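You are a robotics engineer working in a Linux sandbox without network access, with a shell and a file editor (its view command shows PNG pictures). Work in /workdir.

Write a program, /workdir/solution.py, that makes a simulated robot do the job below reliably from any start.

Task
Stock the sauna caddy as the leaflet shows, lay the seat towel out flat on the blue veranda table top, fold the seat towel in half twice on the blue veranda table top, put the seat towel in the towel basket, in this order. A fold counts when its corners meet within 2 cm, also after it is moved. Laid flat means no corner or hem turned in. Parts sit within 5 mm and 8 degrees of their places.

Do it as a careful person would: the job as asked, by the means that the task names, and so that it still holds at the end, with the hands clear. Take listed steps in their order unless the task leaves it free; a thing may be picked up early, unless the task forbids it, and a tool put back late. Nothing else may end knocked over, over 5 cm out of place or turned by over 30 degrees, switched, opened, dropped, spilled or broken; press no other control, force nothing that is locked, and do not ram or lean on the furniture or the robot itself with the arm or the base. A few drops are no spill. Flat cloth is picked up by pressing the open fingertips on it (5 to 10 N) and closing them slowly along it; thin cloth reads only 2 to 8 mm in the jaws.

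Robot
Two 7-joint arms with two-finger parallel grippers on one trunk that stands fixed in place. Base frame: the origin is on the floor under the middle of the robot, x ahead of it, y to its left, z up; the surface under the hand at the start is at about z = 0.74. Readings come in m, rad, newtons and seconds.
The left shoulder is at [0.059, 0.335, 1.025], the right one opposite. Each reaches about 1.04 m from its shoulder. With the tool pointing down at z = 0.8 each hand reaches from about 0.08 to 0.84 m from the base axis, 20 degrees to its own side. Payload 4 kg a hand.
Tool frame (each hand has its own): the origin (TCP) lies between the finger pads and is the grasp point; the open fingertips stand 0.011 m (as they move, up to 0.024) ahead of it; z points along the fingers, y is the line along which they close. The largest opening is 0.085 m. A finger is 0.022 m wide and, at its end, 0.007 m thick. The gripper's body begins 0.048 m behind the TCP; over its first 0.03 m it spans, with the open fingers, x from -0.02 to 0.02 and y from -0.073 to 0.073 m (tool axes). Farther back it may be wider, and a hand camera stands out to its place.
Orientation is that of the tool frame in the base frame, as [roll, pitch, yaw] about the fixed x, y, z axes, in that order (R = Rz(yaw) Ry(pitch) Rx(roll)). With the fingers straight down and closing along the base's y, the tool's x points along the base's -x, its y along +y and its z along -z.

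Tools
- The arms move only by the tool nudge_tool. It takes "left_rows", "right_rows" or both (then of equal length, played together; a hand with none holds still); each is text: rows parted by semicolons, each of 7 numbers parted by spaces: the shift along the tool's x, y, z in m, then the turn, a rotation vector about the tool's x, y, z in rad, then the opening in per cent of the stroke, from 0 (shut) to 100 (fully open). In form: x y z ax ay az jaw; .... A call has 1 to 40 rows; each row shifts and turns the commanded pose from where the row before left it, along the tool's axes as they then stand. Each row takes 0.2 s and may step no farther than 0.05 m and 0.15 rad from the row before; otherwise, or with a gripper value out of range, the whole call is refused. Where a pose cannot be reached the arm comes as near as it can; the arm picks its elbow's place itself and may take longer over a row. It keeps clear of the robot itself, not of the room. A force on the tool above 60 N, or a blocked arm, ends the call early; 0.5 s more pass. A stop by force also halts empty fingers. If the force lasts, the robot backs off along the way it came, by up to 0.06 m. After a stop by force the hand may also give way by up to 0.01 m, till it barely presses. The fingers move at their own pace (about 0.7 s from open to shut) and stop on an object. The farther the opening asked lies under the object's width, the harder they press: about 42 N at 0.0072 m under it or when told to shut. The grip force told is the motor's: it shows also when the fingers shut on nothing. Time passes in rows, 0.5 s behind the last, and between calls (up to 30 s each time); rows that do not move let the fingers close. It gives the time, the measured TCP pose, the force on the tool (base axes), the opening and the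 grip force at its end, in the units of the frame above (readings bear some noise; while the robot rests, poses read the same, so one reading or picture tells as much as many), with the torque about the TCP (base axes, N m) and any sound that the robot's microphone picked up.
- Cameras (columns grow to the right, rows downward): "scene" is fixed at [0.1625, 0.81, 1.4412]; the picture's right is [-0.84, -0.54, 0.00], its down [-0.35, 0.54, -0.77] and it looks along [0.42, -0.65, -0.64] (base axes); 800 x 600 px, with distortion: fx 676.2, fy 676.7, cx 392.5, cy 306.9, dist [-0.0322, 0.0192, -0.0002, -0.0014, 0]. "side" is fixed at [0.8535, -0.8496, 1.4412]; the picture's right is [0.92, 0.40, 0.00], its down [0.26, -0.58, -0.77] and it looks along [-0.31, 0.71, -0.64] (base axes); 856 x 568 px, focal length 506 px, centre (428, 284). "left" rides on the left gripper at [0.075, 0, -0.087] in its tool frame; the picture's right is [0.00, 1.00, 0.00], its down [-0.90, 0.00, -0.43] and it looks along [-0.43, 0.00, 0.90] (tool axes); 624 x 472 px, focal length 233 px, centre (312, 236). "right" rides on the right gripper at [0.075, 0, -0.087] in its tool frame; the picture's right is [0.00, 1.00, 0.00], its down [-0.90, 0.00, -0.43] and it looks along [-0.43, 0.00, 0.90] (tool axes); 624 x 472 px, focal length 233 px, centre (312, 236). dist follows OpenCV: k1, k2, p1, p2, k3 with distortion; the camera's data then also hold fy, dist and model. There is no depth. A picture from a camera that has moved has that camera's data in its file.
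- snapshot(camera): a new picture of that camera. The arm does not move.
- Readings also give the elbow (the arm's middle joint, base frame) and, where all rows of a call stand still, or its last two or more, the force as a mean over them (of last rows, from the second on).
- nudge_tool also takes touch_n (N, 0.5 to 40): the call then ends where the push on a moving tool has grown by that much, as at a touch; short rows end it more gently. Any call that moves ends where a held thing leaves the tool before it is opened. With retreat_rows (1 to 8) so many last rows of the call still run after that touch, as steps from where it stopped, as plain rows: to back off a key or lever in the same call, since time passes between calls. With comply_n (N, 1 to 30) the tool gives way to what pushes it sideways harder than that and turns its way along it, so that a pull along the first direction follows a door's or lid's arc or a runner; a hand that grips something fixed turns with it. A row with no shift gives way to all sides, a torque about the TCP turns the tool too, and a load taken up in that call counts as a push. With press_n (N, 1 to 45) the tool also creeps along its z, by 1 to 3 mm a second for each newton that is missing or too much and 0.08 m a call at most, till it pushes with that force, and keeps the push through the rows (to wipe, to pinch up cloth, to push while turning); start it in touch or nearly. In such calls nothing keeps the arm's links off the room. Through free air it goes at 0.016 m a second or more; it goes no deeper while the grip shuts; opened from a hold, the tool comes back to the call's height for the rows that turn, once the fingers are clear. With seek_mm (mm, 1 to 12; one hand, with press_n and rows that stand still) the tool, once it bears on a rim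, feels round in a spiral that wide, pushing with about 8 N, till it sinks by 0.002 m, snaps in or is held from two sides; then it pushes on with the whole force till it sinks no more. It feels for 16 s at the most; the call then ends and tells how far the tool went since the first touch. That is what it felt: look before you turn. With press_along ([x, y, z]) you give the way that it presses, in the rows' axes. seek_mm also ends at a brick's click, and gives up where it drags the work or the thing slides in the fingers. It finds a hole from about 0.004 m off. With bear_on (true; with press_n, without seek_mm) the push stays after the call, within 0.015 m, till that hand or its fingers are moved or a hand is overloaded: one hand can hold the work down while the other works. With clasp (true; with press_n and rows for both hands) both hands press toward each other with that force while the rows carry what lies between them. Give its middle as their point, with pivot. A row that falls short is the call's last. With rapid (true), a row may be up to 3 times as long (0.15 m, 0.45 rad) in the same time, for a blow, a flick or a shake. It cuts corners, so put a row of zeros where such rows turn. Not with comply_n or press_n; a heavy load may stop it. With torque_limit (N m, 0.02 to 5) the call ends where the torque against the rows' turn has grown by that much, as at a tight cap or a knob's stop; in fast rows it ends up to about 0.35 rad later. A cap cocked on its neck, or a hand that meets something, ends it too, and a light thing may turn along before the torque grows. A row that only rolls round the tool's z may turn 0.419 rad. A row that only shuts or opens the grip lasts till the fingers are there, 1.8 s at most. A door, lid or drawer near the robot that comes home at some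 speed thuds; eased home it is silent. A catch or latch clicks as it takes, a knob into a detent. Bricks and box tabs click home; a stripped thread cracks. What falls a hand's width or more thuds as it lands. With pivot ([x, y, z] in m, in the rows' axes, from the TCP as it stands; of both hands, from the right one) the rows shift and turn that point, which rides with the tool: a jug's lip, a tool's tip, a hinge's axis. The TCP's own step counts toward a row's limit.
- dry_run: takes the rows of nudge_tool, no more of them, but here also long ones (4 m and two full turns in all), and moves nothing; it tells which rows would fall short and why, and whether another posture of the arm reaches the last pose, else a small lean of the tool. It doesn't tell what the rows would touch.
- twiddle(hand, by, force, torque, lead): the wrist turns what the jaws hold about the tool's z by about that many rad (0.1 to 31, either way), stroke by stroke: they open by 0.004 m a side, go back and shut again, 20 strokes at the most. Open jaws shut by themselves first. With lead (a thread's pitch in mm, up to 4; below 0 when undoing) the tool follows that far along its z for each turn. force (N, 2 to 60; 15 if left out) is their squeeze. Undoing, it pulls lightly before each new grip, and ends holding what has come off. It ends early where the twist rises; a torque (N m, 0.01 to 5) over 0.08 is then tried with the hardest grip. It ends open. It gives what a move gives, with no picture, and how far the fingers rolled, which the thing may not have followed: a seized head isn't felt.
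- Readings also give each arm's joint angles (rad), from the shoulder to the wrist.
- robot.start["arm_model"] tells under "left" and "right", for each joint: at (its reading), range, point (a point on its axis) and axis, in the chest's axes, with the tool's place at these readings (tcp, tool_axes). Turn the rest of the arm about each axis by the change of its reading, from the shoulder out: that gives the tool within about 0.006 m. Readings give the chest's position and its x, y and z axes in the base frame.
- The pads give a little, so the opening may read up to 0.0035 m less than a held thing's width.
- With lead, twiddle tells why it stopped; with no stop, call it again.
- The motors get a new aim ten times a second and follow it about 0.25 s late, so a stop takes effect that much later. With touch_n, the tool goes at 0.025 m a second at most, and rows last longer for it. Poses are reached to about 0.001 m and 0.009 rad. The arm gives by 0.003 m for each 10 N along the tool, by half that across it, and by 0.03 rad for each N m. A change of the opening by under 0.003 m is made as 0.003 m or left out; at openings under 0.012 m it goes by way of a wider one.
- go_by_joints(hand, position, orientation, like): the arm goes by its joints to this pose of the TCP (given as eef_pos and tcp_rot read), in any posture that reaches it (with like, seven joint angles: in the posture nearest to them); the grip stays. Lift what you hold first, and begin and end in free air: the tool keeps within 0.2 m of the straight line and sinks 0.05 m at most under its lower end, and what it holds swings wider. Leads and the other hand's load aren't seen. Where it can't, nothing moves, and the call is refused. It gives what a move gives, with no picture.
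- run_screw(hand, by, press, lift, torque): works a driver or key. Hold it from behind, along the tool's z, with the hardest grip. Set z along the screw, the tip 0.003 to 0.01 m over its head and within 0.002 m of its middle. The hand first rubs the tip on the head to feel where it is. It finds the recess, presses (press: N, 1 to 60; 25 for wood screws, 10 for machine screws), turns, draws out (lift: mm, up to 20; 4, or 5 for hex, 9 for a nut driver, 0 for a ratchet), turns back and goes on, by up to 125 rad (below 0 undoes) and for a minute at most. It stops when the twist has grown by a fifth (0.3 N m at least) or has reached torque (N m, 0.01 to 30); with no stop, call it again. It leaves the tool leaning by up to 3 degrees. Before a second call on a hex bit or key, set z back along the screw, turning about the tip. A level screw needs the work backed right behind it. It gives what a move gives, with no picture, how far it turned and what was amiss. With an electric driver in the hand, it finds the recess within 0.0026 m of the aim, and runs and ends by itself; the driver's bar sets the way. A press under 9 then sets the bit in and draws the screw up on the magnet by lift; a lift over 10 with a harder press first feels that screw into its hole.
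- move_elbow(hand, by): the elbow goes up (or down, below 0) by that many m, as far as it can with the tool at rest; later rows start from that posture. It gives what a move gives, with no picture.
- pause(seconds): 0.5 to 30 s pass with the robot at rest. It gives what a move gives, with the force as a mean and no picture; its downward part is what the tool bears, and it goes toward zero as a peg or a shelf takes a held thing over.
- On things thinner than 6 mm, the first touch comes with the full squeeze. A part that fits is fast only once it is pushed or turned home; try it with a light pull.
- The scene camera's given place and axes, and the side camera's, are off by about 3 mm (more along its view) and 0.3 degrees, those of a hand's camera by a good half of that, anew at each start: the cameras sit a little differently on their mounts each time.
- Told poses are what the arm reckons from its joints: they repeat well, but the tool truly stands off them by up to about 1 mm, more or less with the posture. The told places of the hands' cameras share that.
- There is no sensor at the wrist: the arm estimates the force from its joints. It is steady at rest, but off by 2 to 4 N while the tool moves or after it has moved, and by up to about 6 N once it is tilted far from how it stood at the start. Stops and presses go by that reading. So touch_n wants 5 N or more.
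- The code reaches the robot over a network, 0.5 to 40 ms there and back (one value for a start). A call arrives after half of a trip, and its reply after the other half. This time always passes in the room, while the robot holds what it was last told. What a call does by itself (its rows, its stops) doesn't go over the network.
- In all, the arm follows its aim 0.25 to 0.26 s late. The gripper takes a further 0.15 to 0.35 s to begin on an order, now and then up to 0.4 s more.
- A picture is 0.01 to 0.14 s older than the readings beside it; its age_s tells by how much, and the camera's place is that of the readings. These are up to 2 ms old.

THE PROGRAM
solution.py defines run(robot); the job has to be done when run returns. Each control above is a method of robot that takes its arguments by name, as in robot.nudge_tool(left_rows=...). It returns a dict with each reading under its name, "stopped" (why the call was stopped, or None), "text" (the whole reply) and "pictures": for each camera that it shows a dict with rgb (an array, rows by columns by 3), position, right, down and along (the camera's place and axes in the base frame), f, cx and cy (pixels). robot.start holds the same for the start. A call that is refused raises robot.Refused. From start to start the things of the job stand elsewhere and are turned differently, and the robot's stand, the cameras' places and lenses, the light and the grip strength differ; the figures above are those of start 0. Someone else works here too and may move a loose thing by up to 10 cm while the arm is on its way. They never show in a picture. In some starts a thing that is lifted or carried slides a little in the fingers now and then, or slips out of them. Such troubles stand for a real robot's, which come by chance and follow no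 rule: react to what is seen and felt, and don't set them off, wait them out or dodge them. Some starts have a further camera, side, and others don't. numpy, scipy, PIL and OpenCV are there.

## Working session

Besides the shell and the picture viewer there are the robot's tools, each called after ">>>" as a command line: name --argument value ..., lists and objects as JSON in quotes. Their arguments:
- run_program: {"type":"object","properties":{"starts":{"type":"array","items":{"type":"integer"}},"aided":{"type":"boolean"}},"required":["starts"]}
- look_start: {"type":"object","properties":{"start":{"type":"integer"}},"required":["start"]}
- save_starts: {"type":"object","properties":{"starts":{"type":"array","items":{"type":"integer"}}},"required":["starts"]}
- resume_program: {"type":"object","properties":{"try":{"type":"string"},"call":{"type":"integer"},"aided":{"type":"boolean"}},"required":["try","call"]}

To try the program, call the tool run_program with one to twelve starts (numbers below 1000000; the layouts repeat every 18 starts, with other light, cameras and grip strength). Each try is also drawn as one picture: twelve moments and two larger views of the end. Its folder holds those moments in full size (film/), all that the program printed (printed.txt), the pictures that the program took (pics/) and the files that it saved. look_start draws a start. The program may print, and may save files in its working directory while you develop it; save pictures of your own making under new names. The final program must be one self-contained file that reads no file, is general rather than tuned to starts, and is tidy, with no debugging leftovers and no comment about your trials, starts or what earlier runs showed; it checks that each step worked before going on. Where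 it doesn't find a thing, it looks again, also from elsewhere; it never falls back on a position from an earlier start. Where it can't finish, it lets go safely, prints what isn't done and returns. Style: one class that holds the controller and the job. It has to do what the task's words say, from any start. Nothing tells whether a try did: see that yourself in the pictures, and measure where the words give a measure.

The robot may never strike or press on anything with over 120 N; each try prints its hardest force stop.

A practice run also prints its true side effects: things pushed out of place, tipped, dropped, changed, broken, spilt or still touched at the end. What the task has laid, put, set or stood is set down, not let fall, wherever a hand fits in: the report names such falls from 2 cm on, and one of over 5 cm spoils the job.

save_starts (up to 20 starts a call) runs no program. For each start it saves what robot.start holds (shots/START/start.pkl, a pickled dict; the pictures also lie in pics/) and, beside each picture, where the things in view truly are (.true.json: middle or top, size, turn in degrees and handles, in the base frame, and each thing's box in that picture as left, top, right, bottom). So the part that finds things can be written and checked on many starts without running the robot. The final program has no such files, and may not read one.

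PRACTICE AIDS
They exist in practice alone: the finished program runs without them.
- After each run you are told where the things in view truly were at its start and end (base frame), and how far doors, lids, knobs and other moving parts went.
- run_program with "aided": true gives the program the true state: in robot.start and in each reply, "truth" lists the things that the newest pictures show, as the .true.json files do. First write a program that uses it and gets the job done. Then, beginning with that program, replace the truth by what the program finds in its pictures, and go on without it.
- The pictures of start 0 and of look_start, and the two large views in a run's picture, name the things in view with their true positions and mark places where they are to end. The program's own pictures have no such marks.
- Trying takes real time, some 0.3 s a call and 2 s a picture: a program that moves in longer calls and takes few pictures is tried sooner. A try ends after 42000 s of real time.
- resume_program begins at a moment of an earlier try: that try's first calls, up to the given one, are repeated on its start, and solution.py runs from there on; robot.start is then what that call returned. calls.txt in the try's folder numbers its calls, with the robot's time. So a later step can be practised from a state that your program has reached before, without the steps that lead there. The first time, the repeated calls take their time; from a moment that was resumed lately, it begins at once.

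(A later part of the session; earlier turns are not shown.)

```bash
cd /workdir && sed -n 1320,1630p dev/core.py; cat dev/whole.py dev/devjob.py dev/sw.py dev/j2.py
```

```text
            return self.park(hand)
        for passes in range(3):
            if not (self.draw_out(hand) and self.stretch()):
                return self.abandon()
            if self.hold.span > 0.36 or passes == 2:
                break
            self.carry(self.hold._replace(lift=0.06, span=min(self.hold.span, 0.28)))
            self.drop(hand)
            hand = OTHER[hand]
        line = self.site + (0.11, 0.0) + np.arange(-0.3, 0.3, 0.005)[:, None] * (0, 1)
        free = line[np.all(self.room(line) > (0.0, 0.075, 0.085, 0.045), axis=1) | (np.abs(line - self.site)[:, 1] < 0.15)]
        end = Hold(*free.mean(0), 0.008, np.pi / 2, min(self.hold.span, np.ptp(free[:, 1])))
        if not self.carry(shifted(end, (-0.3, 0.0), 0.31)._replace(span=self.hold.span), shifted(end, (-0.12, 0.0), 0.12), end, pace=0.03):
            return self.abandon()
        self.release(end)

    def lay_by_hem(self, cloth, hem, kind):
        """Take a hem with both hands and lay the towel out behind it. Returns whether there was room to try.

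        The hands keep away from the corners, which would stay creased, except from sharp ones, where the layers meet."""
        line, depth, gap = hem.line, self.DEPTH, self.DEPTH + 0.012
        inward = leftward(line[-1] - line[0])
        for margin, short in product((self.MARGIN, 0.035), depth + np.array([0.0, 0.02, 0.04])):
            ends = [spaced(way, 0.016 if unit(leg(cloth, way[0], 0.07)) @ unit(leg(cloth, way[0], -0.07)) > 0.35 else margin)[1]
                    for way in (line, line[::-1])]
            right, left = sorted(ends, key=lambda end: end[1] + 0.4 * end[0] * (line[0, 1] + line[-1, 1]) / 2)
            edge = hold_between(*raised([left, right], 0.0))
            facing = np.sign(inward @ forward(edge))
            grip = shifted(edge, (depth - gap / 2) * facing * forward(edge))._replace(tilt=0.05 * facing)
            angle = np.pi / 2 if kind != "side" else 0.0 if left[0] > right[0] else np.pi
            way = heading(angle + np.pi / 2 if kind == "side" else np.pi * (kind == "near"))
            ahead = np.sign(way @ heading(angle - np.pi / 2))
            end = Hold(*(self.site + (hem.drop / 2 - short) * way), 0.01, angle, grip.span, LEAN * ahead)
            plan = self.plan_lay(grip, gap, end, way, hem.drop - depth + 0.015, self.SWEEP0)
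            if plan is not None:
                self.note("LAY", kind, "flip" if ahead * facing > 0 else "keep", way.round(), hem.drop, round(grip.span, 3))
                self.last_lay = kind
                if self.pinch_pair(grip, gap):
                    self.lay(plan)
                else:
                    self.drop(*SIDE)
                return True
        return False

    def stroke(self, hand, tip, way, floor):
        """The poses of a pinned stroke toward a tip, by opening, push and slope; None where the hand has no room."""
        for swerve, turn in product((0.0, 0.35, -0.35, 0.7, -0.7), (0.0, np.pi)):
            along = way @ spin(swerve)
            yaw, slack = self.wrist_yaw(hand, tip, self.nearest_yaw(hand, tip, along) + turn)

            def pose(gap, lift, rise):
                return self.leaning(hand, tip + (gap / 2 - PIN) * along, floor + lift + min(rise, 0.0), yaw, gap,
                                    rise / np.hypot(gap + 0.007, rise) * along)

            if slack > 0.08 and (floor or all(self.fits(hand, pose(gap, 0.0, 0.004)) for gap in (0.014, STROKE))):
                return pose
        return None

    def iron(self, tips, floor=0.0):
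        """Flatten tips of the cloth: one finger pins it, and as the jaws open the other one skims outward over the tip.

        `tips` has, for each hand, the point where a tip belongs, the way outward, and how deep it is turned in.
        The outer finger rises as it meets a turned-in tip, to turn it like a page, and ends by pressing it down."""
        strokes = {hand: self.stroke(hand, tip, way, floor) for hand, (tip, way, _) in tips.items()}
        strokes = {hand: pose for hand, pose in strokes.items() if pose}
        self.note("iron", list(strokes), [round(1000 * tips[hand][2]) for hand in strokes])
        gaps = np.arange(0.012, PIN - 0.004, 0.004)
        if not strokes or not self.move({hand: [pose(gaps[0], lift, SKIM) for lift in (0.1, 0.03)]
                                         for hand, pose in strokes.items()}, rest=1):
            return
        paths = {}
        for hand, pose in strokes.items():
            self.go(hand, pose(gaps[0], -0.004, SKIM), touch_n=6)
            level = self.tool(hand)[0][2] - pose(gaps[0], 0.0, SKIM).z - 0.002
            self.note("level", hand, round(level + 0.002, 4))
            cut = tips[hand][2]
            rises = np.interp(gaps + 0.007 - PIN + 2 * cut, (0.003, 0.012), (self.LOW, 0.011)) if cut else np.full(len(gaps), SKIM)
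            steps = list(zip(gaps, rises)) + [(gaps[-1], rise) for rise in (rises[-1], SKIM, 0.0, -0.003, -0.005, -0.005)]
            steps += [(gaps[-1] - shut, -0.005) for shut in self.ARCH] + [(gaps[-1] - self.ARCH[-1], rise) for rise in (-0.005, SKIM)]
            paths[hand] = [pose(gap, level, rise)._replace(gap=next_gap) for (gap, rise), (next_gap, _) in zip(steps[:1] + steps, steps)]
        self.move(paths, rest=2, stroking=True)
        self.peek(*strokes)
        for lift in (0.03, 0.1):
            self.move({hand: [pose(steps[-1][0], lift, SKIM)] for hand, pose in strokes.items()})

    def smooth(self, cloth, corners, least):
        """Iron those corners of the flat towel that lack some least length, two at a time."""
        self.park(*SIDE)
        for edge in edges(corners, heading(0.0)):
            cuts = cdist(edge, cloth.outline).min(1)
            self.iron({hand: (tip, unit(np.sign(within(np.r_[corners.mean(0), bearing(edge[1] - edge[0])], tip)) @ spin(-bearing(edge[1] - edge[0]))),
                              max(cut, 0.014) * (cut > 0.007))
                       for hand, tip, cut in zip(("right", "left"), edge, cuts) if cut >= least})
            self.peek(*SIDE)
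        self.park(*SIDE)

    def lies_as(self, cloth, size, stray, misfit):
        """The corners, long side first, if the cloth lies as a rectangle of a size within some limits; otherwise None."""
        if cloth is None or cloth.cut:
            return None
        corners, strayed = fit_sheet(cloth)
        sides = np.linalg.norm(np.roll(corners, -1, 0) - corners, axis=1)
        first = int(sides[0] + sides[2] < sides[1] + sides[3])
        errors = np.roll(sides, -first) - np.tile(size, 2)
        self.note("sheet", np.round(errors * 1000), "stray", round(strayed * 1000, 1), "area", round(cloth.area / np.prod(size), 3))
        return np.roll(corners, -first, 0) if strayed < stray and np.abs(errors).max() < misfit else None

    def choose_lay(self, cloth, corners):
        """The kind of lay that best mends a towel which lies nearly flat.

        A lay opens what is turned up at the trailing hem; what is tucked under has to pass over the table's edge."""
        near, far = (cdist(edge, cloth.outline).min(1).max() > self.CUT for edge in edges(corners, heading(0.0)))
        length, width = (np.linalg.norm(np.diff(edges(corners, heading(angle)), axis=1), axis=-1).min() for angle in (0.0, np.pi / 2))
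        if self.last_lay in ("flip", "peel") and (far or width < TOWEL[1] - 0.01):
            return "near"
        if length < TOWEL[0] - 0.012:
            return "flip" if self.last_lay == "side" and width > TOWEL[1] - 0.01 and not near else "far" if self.last_lay == "side" else "side"
        if self.last_lay != "far" and (near or not far and self.last_lay != "near"):
            return "far"
        return "near" if self.last_lay == "far" and width < TOWEL[1] - 0.01 else "flip"

    def spread(self, cloth, turn, wish):
        """Open the towel further: by a hem where one shows, if possible with the kind of lay wished for, otherwise by its tips."""
        options = []
        for hem in find_hems(cloth) if self.stalled < 3 else []:
            far = leftward(hem.line[-1] - hem.line[0])[0] < 0
            for kind in ["side"] if hem.drop == TOWEL[0] else ["far"] if far else ["peel"] if wish == "peel" else ["near", "flip"]:
                options.append((hem.merit + (kind == wish) + 0.15 * (kind == "far") - 0.1 * (kind == "flip") - 0.2 * (kind == self.last_lay), hem, kind))
        options.sort(key=lambda option: -option[0])
        self.note("hems", wish, [(np.round(hem.line[[0, -1]], 3).tolist(), round(float(merit), 2), kind) for merit, hem, kind in options[:3]])
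        if any(self.lay_by_hem(cloth, hem, kind) for _, hem, kind in options[:10]):
            self.stalled = self.stalled + 1 if cloth.area < 0.75 * np.prod(TOWEL) else 0
        else:
            self.stalled, self.last_lay = 0, None
            self.open_heap(cloth, turn)

    def halve(self, corners):
        """Pinch a ridge along the flat towel's middle, let both halves hang from it, and lay them down together."""
        middle, gap = edges(corners, heading(0.0)).mean(0), self.RIDGE
        grip = hold_between(*raised([inset(middle, -self.INSET0), inset(middle, self.INSET0)], 0.0))
        end = Hold(self.site[0] + 0.01, self.site[1], 0.012, np.pi / 2, grip.span)
        plan = self.plan_lay(grip, gap, end, heading(0.0), TOWEL[1] / 2 - LIP, self.SWEEP1)
        if plan is not None and self.pinch_pair(grip, gap):
            self.lay(plan)
        else:
            self.drop(*SIDE)

    def sight_edge(self, hand, point, inward):
        """Where the cloth's edge passes a point, as seen from close above."""
        view = self.look_down(hand, point + (0.045, 0.0), 0.86)
        depths = np.arange(-0.02, 0.04, 0.0004)
        grid = (point + np.outer(np.linspace(-0.01, 0.01, 11), leftward(inward)))[:, None] + depths[:, None] * inward
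        warm = warmth(view, grid, TABLE + LAYER)[0]
        return point + np.median(depths[np.argmax(warm > np.median(warm[:, depths < -0.01]) + 0.35, 1)]) * inward

    def fold(self, hand, edge, goal):
        """Turn a point of an edge up and lay it over on a goal. Returns whether the hand kept it to the end."""
        way, span = unit(goal - edge), np.linalg.norm(goal - edge)
        yaw, flap = self.nearest_yaw(hand, (edge + goal) / 2, way), span / 2 - 0.025

        def at(short, lift, tilt, gap=0.0):
            return self.leaning(hand, goal - short * way, lift, yaw, gap, tilt * way)

        if not self.turn_up(hand, self.sight_edge(hand, edge, way), way, yaw, self.JFLOOR):
            self.drop(hand)
            return False
        self.true_corners("pinched")
        arc = [at(span / 2 + flap * np.cos(swing), self.ARC * flap * np.sin(swing), np.interp(swing, (0, 0.6, 1.5, 2.4), self.TILTS))
               for swing in np.arange(0.2, 2.7, 0.3)]
        held = self.go(hand, *arc[:2], pace=0.03, rest=1)
        self.peek(hand)
        self.true_corners("lifted")
        held = self.go(hand, *arc[2:], pace=0.03, rest=1) and self.grips(hand)
        self.peek(hand)
        self.true_corners("over")
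        held = self.go(hand, at(self.SHORT + 0.004, 0.035, self.TILTS[-1]), at(self.SHORT, self.DOWN, self.TILTS[-1]), pace=0.015, rest=1) and held
        self.true_corners("down")
        self.peek(hand)
        self.go(hand, at(self.SHORT - 0.003, self.DOWN, self.TILTS[-1], 0.02), rest=3)
        self.go(hand, at(self.SHORT - 0.025, self.DOWN + 0.008, self.TILTS[-1], 0.02), at(self.SHORT - 0.025, 0.1, 0.0, 0.02), pace=0.015)
        self.true_corners("left")
        self.peek(hand)
        return held

    def margins(self, hand, edge, inward):
        """Along a short edge of the cloth: how far the outline lies beyond the inner side of the top layer's last stripe."""
        view = self.look_down(hand, edge.mean(0) + (0.04, 0.0), 0.88)
        depths = np.arange(-0.02, 0.05, 0.0004)
        grid = np.linspace(*edge, 55)[3:-3, None] + depths[:, None] * inward
        warm, redness, _, shown = warmth(view, grid, TABLE + 2 * LAYER)
        cloth = warm > (np.median(warm[:, depths < -0.01]) + np.percentile(warm[:, depths > 0.03], 40)) / 2
        red = redness > (np.median(redness[:, depths > 0.03]) + np.percentile(redness, 95)) / 2
        found = depths[::-1][red[:, ::-1].argmax(1)] - depths[cloth.argmax(1)]
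        self.note("margins", hand, np.round(1000 * np.where(shown.all(1), found, np.nan))[::4])
        return np.where(shown.all(1), found, np.nan)

    def fold_second(self, corners, hand, attempt):
        """Bring the halved towel's end on a hand's side over to the other end. Returns whether both layers came along."""
        moving, goal = edges(corners, heading(-SIDE[hand] * np.pi / 2))[:, ::int(SIDE[hand])]
        way, along = unit(goal.mean(0) - moving.mean(0)), self.INSET2 + (0.0, -0.015, 0.012)[attempt % 3]
        across = SIDE[hand] * leftward(way)
        self.make_way_for(hand)
        folded = self.fold(hand, inset(moving, along), inset(goal, along) + self.ASIDE * across)
        if folded:
            self.nose = way - across
        self.park(*SIDE)
        return folded

    def bearings(self, corners):
        """Of the folded towel: the tip where its corners meet, the way toward it, and that way as it is to be in the basket."""
        tip = np.argmax(corners @ self.nose)
        way = unit(corners[tip] - corners.mean(0))
        side = np.sign(way @ leftward(corners[tip] - corners[tip ^ 1]))
        return corners[tip], way, heading(self.basket[2] - np.pi / 2 - side * (np.pi / 2 - bearing(TOWEL)))

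    def slide(self, start, end, turn):
        """Rest the fingertips on the folded towel's middle and slide it to a place, turning it on the way."""
        path = [self.leaning("right", start + share * (end - start), 0.0, share * turn - max(turn, 0) - 0.3, STROKE)
                for share in np.linspace(0, 1, 4)]
        self.make_way_for("right")
        if self.go("right", *(path[0]._replace(z=path[0].z + lift) for lift in (0.1, 0.03)), rest=1):
            self.go("right", path[0], touch_n=5)
            level = self.tool("right")[0][2] - path[0].z - 0.0005
            self.note("rest", round(level, 4), self.state["right_ft_force"])
            self.go("right", *(pose._replace(z=pose.z + level) for pose in path), rest=1, stroking=True)
            self.note("slid", self.state["right_ft_force"])
            self.nose = self.nose @ spin(-turn)
        self.park(*SIDE)

    def stow(self, corners):
        """Pinch the folded towel's four corners together and tow it by them over the rim, steering it square with the basket."""
        tip, way, along = self.bearings(corners)
        depth, gap = self.DEPTH4, self.DEPTH4 + 0.014
        grip = tip - depth * way
        yaw = self.wrist_yaw("right", grip, bearing(way) - np.pi / 2)[0]
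        pose = self.leaning("right", grip + gap / 2 * way, 0.0, yaw, gap, -0.06 * way)
        self.park("left")
        ready = self.go("right", *(pose._replace(z=pose.z + lift) for lift in (0.1, 0.025)), rest=1)
        if not (ready and self.pinch({"right": pose}, -way, self.MOST) and self.width("right") > 0.004):
            self.drop("right")
            return False
        self.true_corners("pinched")
        end = self.basket[:2] + (np.hypot(*TOWEL) / 4 - depth - 0.008) * along
        points, turns = plan_tow(grip, way, end, along, self.front + 0.03)
        done = np.r_[0, np.cumsum(np.linalg.norm(np.diff(points, axis=0), axis=1))]
        lifts = np.minimum(np.interp(done, (0, 0.03, 0.1), (0.03, 0.06, 0.09)),
                           np.interp(done[-1] - done, (0, 0.015, 0.07, 0.15), (0.025, 0.035, 0.065, 0.09)))
        self.note("tow", round(np.degrees(bearing(along))), round(np.degrees(bearing(way) + turns[-1])), np.round(points[::6], 3).tolist())
        path = [self.leaning("right", point, lift, yaw + turn, 0.0) for point, turn, lift in zip(points, turns, lifts)]
        held = self.go("right", *path[:9], pace=0.02)
        self.true_corners("third")
        held = self.go("right", *path[9:17], pace=0.02)
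        self.true_corners("two")
        held = self.go("right", *path[17:], pace=0.02) and self.grips("right")
        self.true_corners("down")
        along = way @ spin(-turns[-1])
        for ahead, lift, tilt, gap in ((0.0, 0.02, LEAN, 0.0), (0.008, 0.02, LEAN, 0.036), (0.008, 0.085, 0.0, 0.036)):
            self.go("right", self.leaning("right", end + ahead * along, lift, path[-1].yaw, gap, tilt * along), rest=2)
        self.true_corners("left")
        if held:
            self.iron({"right": (end + (depth - 0.004) * along, along, 0.0)}, 0.005)
        self.park("right")
        return held

    def tend_towel(self, stage=HEAPED):
        """Spread, fold and stow the towel, going by how it lies after each step. Returns whether it ends in the basket."""
        place, attempt = self.site, 0
        for turn in range(self.ROUNDS):
            cloth = self.see_towel(place, 1.13 if stage < QUARTERED else 1.0)
            self.tell("round")
            place = self.site
            if cloth is None:
                continue
            quarter = self.lies_as(cloth, np.array(TOWEL) / 2, 0.02, 0.025) if stage >= QUARTERED else None
            half = self.lies_as(cloth, (TOWEL[0], TOWEL[1] / 2), 0.014, 0.016) if stage >= HALVED and quarter is None else None
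            whole = self.lies_as(cloth, TOWEL, 0.07, 0.05) if quarter is None and half is None else None
            cut = cdist(whole, cloth.outline).min(1).max() if whole is not None else 1.0
            if quarter is not None and (stage < STOWED or attempt < 3):
                attempt, stage = attempt * (stage == STOWED) + 1, STOWED
                self.inspect("quarter", quarter)
                self.note("STEP stow")
                if self.stow(quarter):
                    return True
                place = quarter.mean(0)
            elif half is not None and (stage < QUARTERED or attempt < 3):
                attempt, stage = (attempt + 1) * (stage == QUARTERED), QUARTERED
                self.inspect("half", half)
                self.note("STEP second")
                self.fold_second(half, attempt)
                place = half.mean(0) - (0.0, 0.1)
            elif stage < SMOOTHED and 0.006 < cut < 0.045 and self.lies_as(cloth, TOWEL, 0.045, 0.014) is not None:
                self.note("STEP smooth", cut)
                self.smooth(cloth, whole, 0.006)
                stage = SMOOTHED
            elif cut < self.CUT and self.lies_as(cloth, TOWEL, self.CUT + 0.001, 0.012) is not None:
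                self.inspect("flat", whole)
                self.note("STEP first")
                self.halve(whole)
                stage, place = HALVED, self.site - (0.06, 0.0)
            else:
                self.note("STEP spread")
                folded = stage >= HALVED and 0.45 < cloth.area / np.prod(TOWEL) < 0.7
                self.spread(cloth, turn, "peel" if folded else None if whole is None else self.choose_lay(cloth, whole))
                stage = HEAPED
        return False


def run(robot):
    pass
"""whole job with logs"""
from ex import *
import os
class W(R):
    LIMIT = 3600
    ROUNDS = 16; DEPTH = 0.046; SWEEP0 = ((0.004, 0.01), (0.05, 0.008)); SWEEP1 = ((0.012, 0.012), (0.034, 0.012)); SWEEP2 = ((0.004, 0.014), (0.004, 0.05))
    ASIDE = 0.0; DIAG = 0.77; MARGIN = 0.06; INSET2 = 0.06; JPIN = 0.034; JPUSH = 0.001; JADV = 0.005; JFLOOR = 0.0043; ARC = 0.85; TILTS = (0, 0.15, 0, -0.4); SHORT = 0.016; DOWN = 0.009; LOW = 0.0015; ARCH = (0.0,)
    DEPTH4 = 0.06; STAGE_U = 0.1; STAGE_A = 0.15
    INSET0 = 0.019; MOST = 0.0098; LEAST = 0.0045; SINK = 0.065; RIDGE = 0.058; CUT = 0.01
    def closeup(s, hand, tip):
        s.look_down(hand, np.array(tip[:2]), 0.84)
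    def inspect(s, tag, corners):
        c = s.true_corners(tag)
        if tag != 'flat':
            d = cdist(c, c) + np.eye(4)
            s.note('==', tag, spread(c) if tag == 'quarter' else np.sort(np.round(1000 * d.min(1)))[::2])
        s.note('AT', tag, s.robot.n)
        if tag == 'quarter' and corners is not None: s.closeup('left', corners[np.argmax(corners @ s.nose)] - 0.02 * s.nose); s.park('left')
    def pinch(s, *a, **k):
        ok = super().pinch(*a, **k); s.save(); return ok
    def finish(s):
        s.look_down('right', s.basket[:2], 0.95); c = s.true_corners('stowed'); t = s.truth()
        s.closeup('right', 0.75 * c.mean(0)[:2] + 0.25 * s.basket[:2]); s.park('right')
        way = unit(c.mean(0)[:2] - t['centre'][:2])
        s.note('== stowed', spread(c), 'over', round(abs(np.degrees(wrap(bearing(way) - s.basket[2] + np.pi / 2))) - 52.5), 'centre', np.round(1000 * within(s.basket, t['centre'][:2])))
def main(j):
    k = counter()
    j.__dict__.update(v := dict(MARGIN=(0.06, 0.07)[k % 2])); j.note('VAR', v)
    j.home('right')
    ok = j.stock_caddy(); j.note('STOCKED', ok)
    j.park('left')
    if ok and j.find_site():
        done = j.tend_towel()
        if done: j.finish()
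        print('done', done)
run = guard(main, W)
import sys, pickle, time, json, traceback
sys.path.insert(0, '/workdir/dev')
from core import *
import core
np.set_printoptions(suppress=True, linewidth=200, precision=4)
NAMES = {'first can': 'berry cordial can', 'second can': 'berry cordial can', 'green bottle': 'green scent bottle', 'brown bottle': 'brown scent bottle',
         'grey bottle': 'grey scent bottle', 'balm pot': 'foot balm pot', 'soap': 'round yellow soap', 'brush': 'round bath brush'}

def watchdog(limit):
    """Ends a practice try that takes too long."""
    import threading, os, signal, faulthandler
    def late(*a): raise TimeoutError('watchdog')
    try:
        signal.signal(signal.SIGALRM, late); signal.alarm(int(limit))
    except ValueError:
        pass
    t = threading.Timer(limit + 120, lambda: os._exit(3)); t.daemon = True; t.start()

class Spy:
    """Logs every call of the robot."""
    def __init__(s, robot):
        s._r = robot; s.start = robot.start; s.Refused = robot.Refused; s.n = 0; s.truth = robot.start.get('truth'); s.t = robot.start.get('t', 0)
        s.f = open('log.txt', 'w', buffering=1); s.t0 = time.time()
    def __getattr__(s, name):
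        fn = getattr(s._r, name)
        def call(**kw):
            r = fn(**kw); s.n += 1
            if r.get('truth') and (name == 'snapshot' or not s.truth): s.truth = r['truth']
            s.t = r.get('t', s.t)
            if r.get('stopped') and 'as much as was asked' not in r['stopped']: print(f'  [{s.n}] STOP', r['stopped'][:200], file=s.f)
            for l in r['text'].split('\n'):
                if name != 'dry_run' and any(k in l for k in ('out of reach', 'sound', 'heard', 'thud', 'click')): print(f'  [{s.n}] !!', l[:200], file=s.f)
            return r
        return call

class Dev(SaunaJob):
    LIMIT = 3300
    def __init__(s, robot):
        s.views = []; watchdog(s.LIMIT)
        super().__init__(Spy(robot))
    def note(s, *a):
        print(f'[{s.robot.n} v{len(s.views) - 1} t{s.robot.t:.0f} r{time.time() - s.robot.t0:.0f}]', *a, file=s.robot.f)
    def look(s, hand):
        v = super().look(hand)
        s.views.append(dict(hand=hand, tool=v['tool'], gap=s.width(hand), truth=s.robot.truth, mount=s.mount[hand].copy(), n=s.robot.n, goal=dict(s.goal),
                            tools={h: s.tool(h) for h in SIDE}, by=sys._getframe(1).f_code.co_name))
        v['index'] = len(s.views) - 1; s.save()
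        return v
    def save(s):
        pickle.dump(s.views, open('views.pkl', 'wb'))
    def things(s, name):
        return [t for t in s.robot.truth if t['name'] == name] if s.robot.truth else []
"""stow variants on a quarter"""
from whole import *
from ps import vee
def frame(j, place):
    c = j.lies_as(j.see_towel(place, 1.0), np.array(TOWEL) / 2, 0.06, 0.06); i = np.argmax(c @ j.nose)
    return c.mean(0), c[i] - c[i ^ 1], c[i] - c[3 - i]
def glide(j, hand, edge, way, yaw, steps):
    def pose(o, oz, i, iz, push=0.0):
        o, oz, i, iz, push = np.array([o, oz, i, iz, push]) / 1000
        tilt = (iz - oz) / np.hypot(i - o + 0.007, iz - oz)
        return j.leaning(hand, edge + (o + i) / 2 * way, min(oz, iz) - push + 0.002 * abs(tilt), yaw, (i - o) / np.sqrt(1 - tilt ** 2), tilt * way)
    first = pose(*steps[0][:4])
    j.go(hand, first._replace(z=first.z + 0.08), first._replace(z=first.z + 0.02), rest=1)
    j.go(hand, first._replace(z=first.z - 0.006), touch_n=6)
    level = j.tool(hand)[0][2] - first.z
    P = [pose(*s) for s in steps]; P = P + P[-1:] * 2
    P = [late._replace(z=late.z + level, gap=p.gap, x=late.x + 0.001 * (k % 2) * np.cos(yaw), y=late.y + 0.001 * (k % 2) * np.sin(yaw)) for k, (late, p) in enumerate(zip(P[:1] + P, P))]
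    j.move({hand: P}, rest=2, stroking=True); shut = j.width(hand), j.state[hand + '_ft_force'][2]
    j.move({hand: [P[-1]._replace(z=P[-1].z + r) for r in np.geomspace(0.0015, 0.02, 6)]}); j.note('RES', shut, j.width(hand))
def rel(j, tag):
    c = j.true_corners(); j.note('REL', tag, spread(c), np.round(1000 * (c[[0, 1, 2]] - c[3])).astype(int).tolist(), 'L1', np.round(1000 * (c[3] - (0, 0, 0.741))), j.width('right'))
def main(j):
    v = eval(open('/workdir/dev/variants.txt').read()); v = v[counter() % len(v)]
    j.restore(v['FROM']); j.note('VAR', v); j.__dict__.update(v); j.nose = np.array(v.get('NOSE', (-1.0, 1.0)))
    mid, long, short = frame(j, j.site + (-0.05, 0.1 * j.nose[1]))
    lead = unit(v['LEAD'] @ np.array([long, short])); diagonal = all(v['LEAD'])
    side = -np.sign(lead @ leftward(long * v['LEAD'][0])) if diagonal else 0
    end = placed(j.basket, (-0.1 * side, 0.31 if diagonal else 0.255))
    j.slide(mid, end, wrap(j.basket[2] - np.pi / 2 - 0.15 * side - bearing(lead)))
    mid, long, short = frame(j, end); rel(j, 'slid'); j.park('left')
    way = unit(v['LEAD'] @ np.array([long, short])); edge = mid + v['AT'] @ np.array([long, short]) / 2
    yaw = j.wrist_yaw('right', edge, bearing(way) - np.pi / 2)[0]
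    if not diagonal: edge = j.sight_edge('right', edge, -way)
    if 'VEE' in v: glide(j, 'right', edge, -way, yaw, eval(v['VEE']))
    else: j.turn_up('right', edge, -way, yaw, j.JFLOOR)
    depth = v['D']; grip = edge - depth * way; rel(j, 'pinched')
    along = heading(j.basket[2] - np.pi / 2 + side * (np.pi / 2 - bearing(TOWEL)))
    if diagonal: end = j.basket[:2] + (np.hypot(*TOWEL) / 4 - depth - 0.008) * along; points, turns = plan_tow(grip, way, end, along, j.front + 0.03)
    else: end = j.basket[:2] + grip - mid + 0.008 * way; points, turns = np.linspace(grip, end, 17), np.zeros(17)
    done = np.r_[0, np.cumsum(np.linalg.norm(np.diff(points, axis=0), axis=1))]; top = v.get('TOP', 0.09); tilt = v.get('TILT', -0.4)
    lifts = np.minimum(np.interp(done, (0, 0.015, 0.05), (0.03, 0.06, top)), np.interp(done[-1] - done, (0, 0.015, 0.06, 0.11), (v.get('END', 0.014), 0.03, 0.065, top)))
    path = [j.leaning('right', p, l, yaw + t, 0.0, tilt * min(1, d / 0.05) * way @ spin(-t)) for p, t, l, d in zip(points, turns, lifts, done)]
    for tag, part in zip(('third', 'two', 'down'), np.array_split(np.array(path), 3)):
        j.go('right', *(Pose(*p) for p in part), pace=0.03); j.peek('right'); rel(j, tag)
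    along = way @ spin(-turns[-1])
    for ahead, lift, t, gap in v.get('OFF', ((0.003, 0.012, tilt, 0.022), (0.018, 0.03, tilt, 0.022), (0.018, 0.1, 0, 0.022))):
        j.go('right', j.leaning('right', end + ahead * along, lift, path[-1].yaw, gap, t * along), rest=2)
    rel(j, 'left')
    if 'VEE' in v: j.iron({"right": (end + (depth - 0.004) * along, along, 0.0)}, 0.005)
    j.park('right'); j.finish()
run = guard(main, W)
"""lip lays and folds from a resumed state"""
from whole import *
def main(j):
    k = counter(); v = VARIANTS[k % len(VARIANTS)]
    j.restore(v.get('FROM', '012_start11')); j.__dict__.update(v); j.note('VAR', v); place = j.site
    for step in v['DO'].split() + ['']:
        cloth = j.see_towel(place); j.tell('round')
        if step in ('flip', 'far', 'near', 'side', 'peel'): j.spread(cloth, 0, step)
        if step == 'halve': j.halve(j.lies_as(cloth, TOWEL, 0.06, 0.06)); j.inspect('half', None)
        if step == 'smooth': j.smooth(cloth, j.lies_as(cloth, TOWEL, 0.06, 0.06), 0.0)
        if step in SIDE:
            half = j.lies_as(cloth, (TOWEL[0], TOWEL[1] / 2), 0.06, 0.06)
            if not j.fold_second(half, step, 0): return
            j.inspect('quarter', None)
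        if step == 'ends':
            half = j.lies_as(cloth, (TOWEL[0], TOWEL[1] / 2), 0.06, 0.06)
            for h in SIDE:
                e = edges(half, heading(-SIDE[h] * np.pi / 2))[:, ::int(SIDE[h])]; j.margins(h, e[0], unit(e[1].mean(0) - e[0].mean(0))); j.park(h)
        if step == 'line': q = j.lies_as(cloth, np.array(TOWEL) / 2, 0.06, 0.06); j.inspect('quarter', q); j.line_up(q); j.inspect('quarter', None)
        if step == 'stow' and j.stow(j.lies_as(cloth, np.array(TOWEL) / 2, 0.06, 0.06)): return j.finish()
        if step == 'tend' and j.tend_towel(v.get('STAGE', 0)): return j.finish()
VARIANTS = eval(open('/workdir/dev/variants.txt').read())
run = guard(main, W)
```

```bash
cd /workdir && cat dev/ex.py; cat dev/variants.txt; cat dev/lg.py dev/by.py
```

```text
from res import *
def counter():
    import fcntl
    with open('/workdir/dev/count.txt', 'r+') as f:
        fcntl.flock(f, fcntl.LOCK_EX); k = int(f.read()); f.seek(0); f.truncate(); f.write(str(k + 1)); f.flush()
    return k
def squeeze(j, poses, final, depth=0.0035, drift=(0.0, 0.0), touch=True):
    """press and close to a final gap"""
    closing = {}
    for hand, pose in poses.items():
        if touch: j.go(hand, pose._replace(z=pose.z - 0.008), touch_n=6)
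        level = j.tool(hand)[0][2] - depth if touch else pose.z
        gaps = np.linspace(pose.gap, final, 2 + int((pose.gap - final) / 0.0055))
        sag = np.array([tip_reach(g) for g in gaps]); levels = level + 0.85 * np.r_[0, sag[:-1] - sag[0]]
        shut = np.r_[0, pose.gap - gaps[:-1]]
        closing[hand] = [pose._replace(x=pose.x + 0.001 * (k % 2) + drift[0] * d, y=pose.y + drift[1] * d, z=z, gap=gap) for k, (z, gap, d) in enumerate(zip(levels, gaps, shut))]
    j.move(closing, rest=3)
    j.note('squeeze', round(final, 3), [(j.width(h), j.state[h + '_ft_force'][2]) for h in poses])
    return {h: p[-1] for h, p in closing.items()}
def ease(j, last, top=0.02):
    j.move({h: [p._replace(z=p.z + rise) for rise in np.geomspace(0.0015, top, 9)] for h, p in last.items()}, rest=1)
    j.note('eased', [j.width(h) for h in last])
def pressed(j, poses, final, force=7, drift=0.0):
    """touch, then close under a steady push"""
    for hand, pose in poses.items(): j.go(hand, pose._replace(z=pose.z - 0.008), touch_n=6)
    gap = next(iter(poses.values())).gap
    gaps = np.r_[np.linspace(gap, final, 2 + int((gap - final) / 0.007)), final, final]
    j.state = j.robot.nudge_tool(**{h + '_rows': '; '.join(f'{0.001 * (-1) ** k} 0 0 0 0 0 {100 * g / STROKE:.1f}' for k, g in enumerate(gaps)) for h in poses}, press_n=force)
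    j.note('pressed', final, [(j.width(h), j.state[h + '_ft_force'][2]) for h in poses])
    for h in poses: j.resync(h); j.goal[h] = j.goal[h]._replace(gap=final)
    return {h: j.goal[h] for h in poses}
def leaned(j, hold, gap, lean):
    """hands at a hold, leaning toward -y about the fingertips"""
    out = {}
    for h, p in j.hands_at(hold, gap).items():
        q = p._replace(roll=lean * np.sign(np.cos(p.yaw))); shift = tip_reach(gap) * (tool_axes(p)[:, 2] - tool_axes(q)[:, 2])
        out[h] = Pose(*(q[:3] + shift + (gap / 2 + 0.007) * abs(np.sin(lean)) * UP), *q[3:])
    return out
def along(j, steps, **k):
    P = [leaned(j, *s) for s in steps]; j.hold = steps[-1][0]
    return j.move({h: [p[h] for p in P] for h in SIDE}, **k)
def tilted_at(j, hold, gap, tilt):
    """hands at a hold with the fingers pointing a little along the horizontal vector tilt (its length is the angle)"""
    out = {}
    for h, p in j.hands_at(hold, gap).items():
        a = np.linalg.norm(tilt); axes = Rotation.from_rotvec(np.cross(-UP, raised(tilt, 0.0))).as_matrix() @ tool_axes(p)
        yaw, pitch, roll = Rotation.from_matrix(axes * [-1, 1, -1]).as_euler('ZYX')
        low = lambda A: np.abs(A[2, :2]) @ (0.011, gap / 2 + 0.007)
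        shift = tip_reach(gap) * (tool_axes(p)[:, 2] - axes[:, 2]) + (low(axes) - low(tool_axes(p))) * UP
        out[h] = Pose(*(p[:3] + shift), p.yaw + wrap(yaw - p.yaw), -pitch, roll, gap)
    return out
def path(j, steps, **k):
    P = [tilted_at(j, *s) for s in steps]; j.hold = steps[-1][0]
    return j.move({h: [p[h] for p in P] for h in SIDE}, **k)
def spread(c):
    return int(1000 * cdist(c, c).max())
def quarter(j, tag):
    corners = j.lies_as(j.see_towel(j.site, 1.0), np.array(TOWEL) / 2, 0.06, 0.07); j.note('==', tag, spread(j.true_corners(tag))); return corners
def edge_pinch(j, a, b, inward, d, tilt, inset=0.014, beyond=0.012, depth=0.0035):
    """a: right end, b: left end"""
    way = unit(b - a); gap = d + beyond; mid = (d - beyond) / 2 * inward
    grip = hold_between(*raised([b - inset * way + mid, a + inset * way + mid], 0.0))
    j.note('twist', j.choose_twist([grip], gap), j.twist)
    def pinch(poses, press=True):
        tilted = tilted_at(j, grip, gap, tilt * inward)
        j.move({h: [p._replace(z=p.z + 0.02)] for h, p in tilted.items()}); j.peek('right')
        last = squeeze(j, tilted, d / 2, depth, drift=inward / 2); j.peek('right')
        last = squeeze(j, last, 0.0, drift=inward / 2, touch=False); j.true_corners('p2')
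        ease(j, last); j.peek(*SIDE)
        return True
    j.pinch = pinch
    j.pinch_pair(grip, gap)
    j.hold = shifted(j.hold, gap / 2 * inward)
def tip_pose(j, hand, place, lift, yaw, gap, tilt):
    """fingertips' middle over place, lowest point at lift, fingers pointing along the horizontal vector tilt"""
    up = tool_axes(Pose(0, 0, 0, yaw)); axes = Rotation.from_rotvec(np.cross(-UP, raised(np.array(tilt, float), 0.0))).as_matrix() @ up
    y, pitch, roll = Rotation.from_matrix(axes * [-1, 1, -1]).as_euler('ZYX')
    tips = raised(place, TABLE + lift + np.abs(axes[2, :2]) @ (0.011, gap / 2 + 0.007))
    return Pose(*(tips - tip_reach(gap) * axes[:, 2]), yaw + wrap(y - yaw), -pitch, roll, gap)
def sides(j):
    c = j.lies_as(j.see_towel(j.site, 1.05), (TOWEL[1], TOWEL[0] / 2), 0.03, 0.04); j.true_corners('half')
    return [sorted(side, key=lambda p: p[0]) for side in np.split(c[np.argsort(c[:, 1])], 2)]
def line(ends, depth, lift, inset=0.016):
    way = unit(ends[1] - ends[0]); off = depth * leftward(way)
    return hold_between(*raised([ends[0] + inset * way + off, ends[1] - inset * way + off], lift))
[dict(FROM='100_start48', LEAD=(0,-1), AT=(0.1,-1), JPIN=0.046, JADV=0.008, JFLOOR=0.008, D=0.02),
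 dict(FROM='100_start48', LEAD=(-1,-1), AT=(-1,-1), JPIN=0.056, JADV=0.012, JFLOOR=0.008, D=0.025)]
import sys,glob,re
for d in sys.argv[1:]:
    L=open(glob.glob('/workdir/runs/'+d)[0]+'/log.txt').read().split('\n'); out=[]; on=False
    for l in L:
        if 'VAR' in l: out.append(l.split('] ',1)[1])
        if 'STOCKED' in l: on=True
        if not on: continue
        m=re.match(r'\[(\d+) v(\d+) t(\d+) r(\d+)\] (.*)',l)
        t=m.group(5) if m else l
        if t.startswith('T '): out.append('|v%s c%s %s %s'%(m.group(2),m.group(1),t.split()[1],t.split()[3]))
        elif t.startswith('shut'): out.append('shut'+'/'.join('%.1f'%(1000*float(x)) for x in re.findall(r'\((-?[\d.]+),',t)))
        elif t.startswith(('span','hung')): out.append(t[:10])
        elif t.startswith('no room'): out.append('NOROOM')
        elif t.startswith('front') and 'None' in t: out.append('nofront')
        elif 'STOP' in t or '!!' in t or 'Error' in t: out.append(t.strip()[:70])
    print(d,' '.join(out),'r='+re.findall(r' r(\d+)\]',' '.join(L))[-1])
"""by.py cols width crop name runs... : pictures taken by a function"""
from rd import *
cols,w=int(sys.argv[1]),int(sys.argv[2]); x0,y0,x1,y1=eval(sys.argv[3]); ims=[]
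for a in sys.argv[5:]:
  for d in sorted(glob.glob('/workdir/runs/'+a+'*')):
    r=Run(d)
    for i,m in enumerate(r.meta):
        if m['by'] in sys.argv[4].split(','):
            im=cv2.imread(r.files[i])[y0:y1,x0:x1]; im=cv2.resize(im,None,fx=2,fy=2,interpolation=cv2.INTER_CUBIC)
            cv2.putText(im,f"{d.split('/')[-1].replace('_start','s')} v{i} {m['hand'][0]}",(2,24),0,0.9,(0,255,255),2); ims.append(im)
mont(ims,'/workdir/v/a.png',cols,w,int(w*(y1-y0)/(x1-x0)))
```

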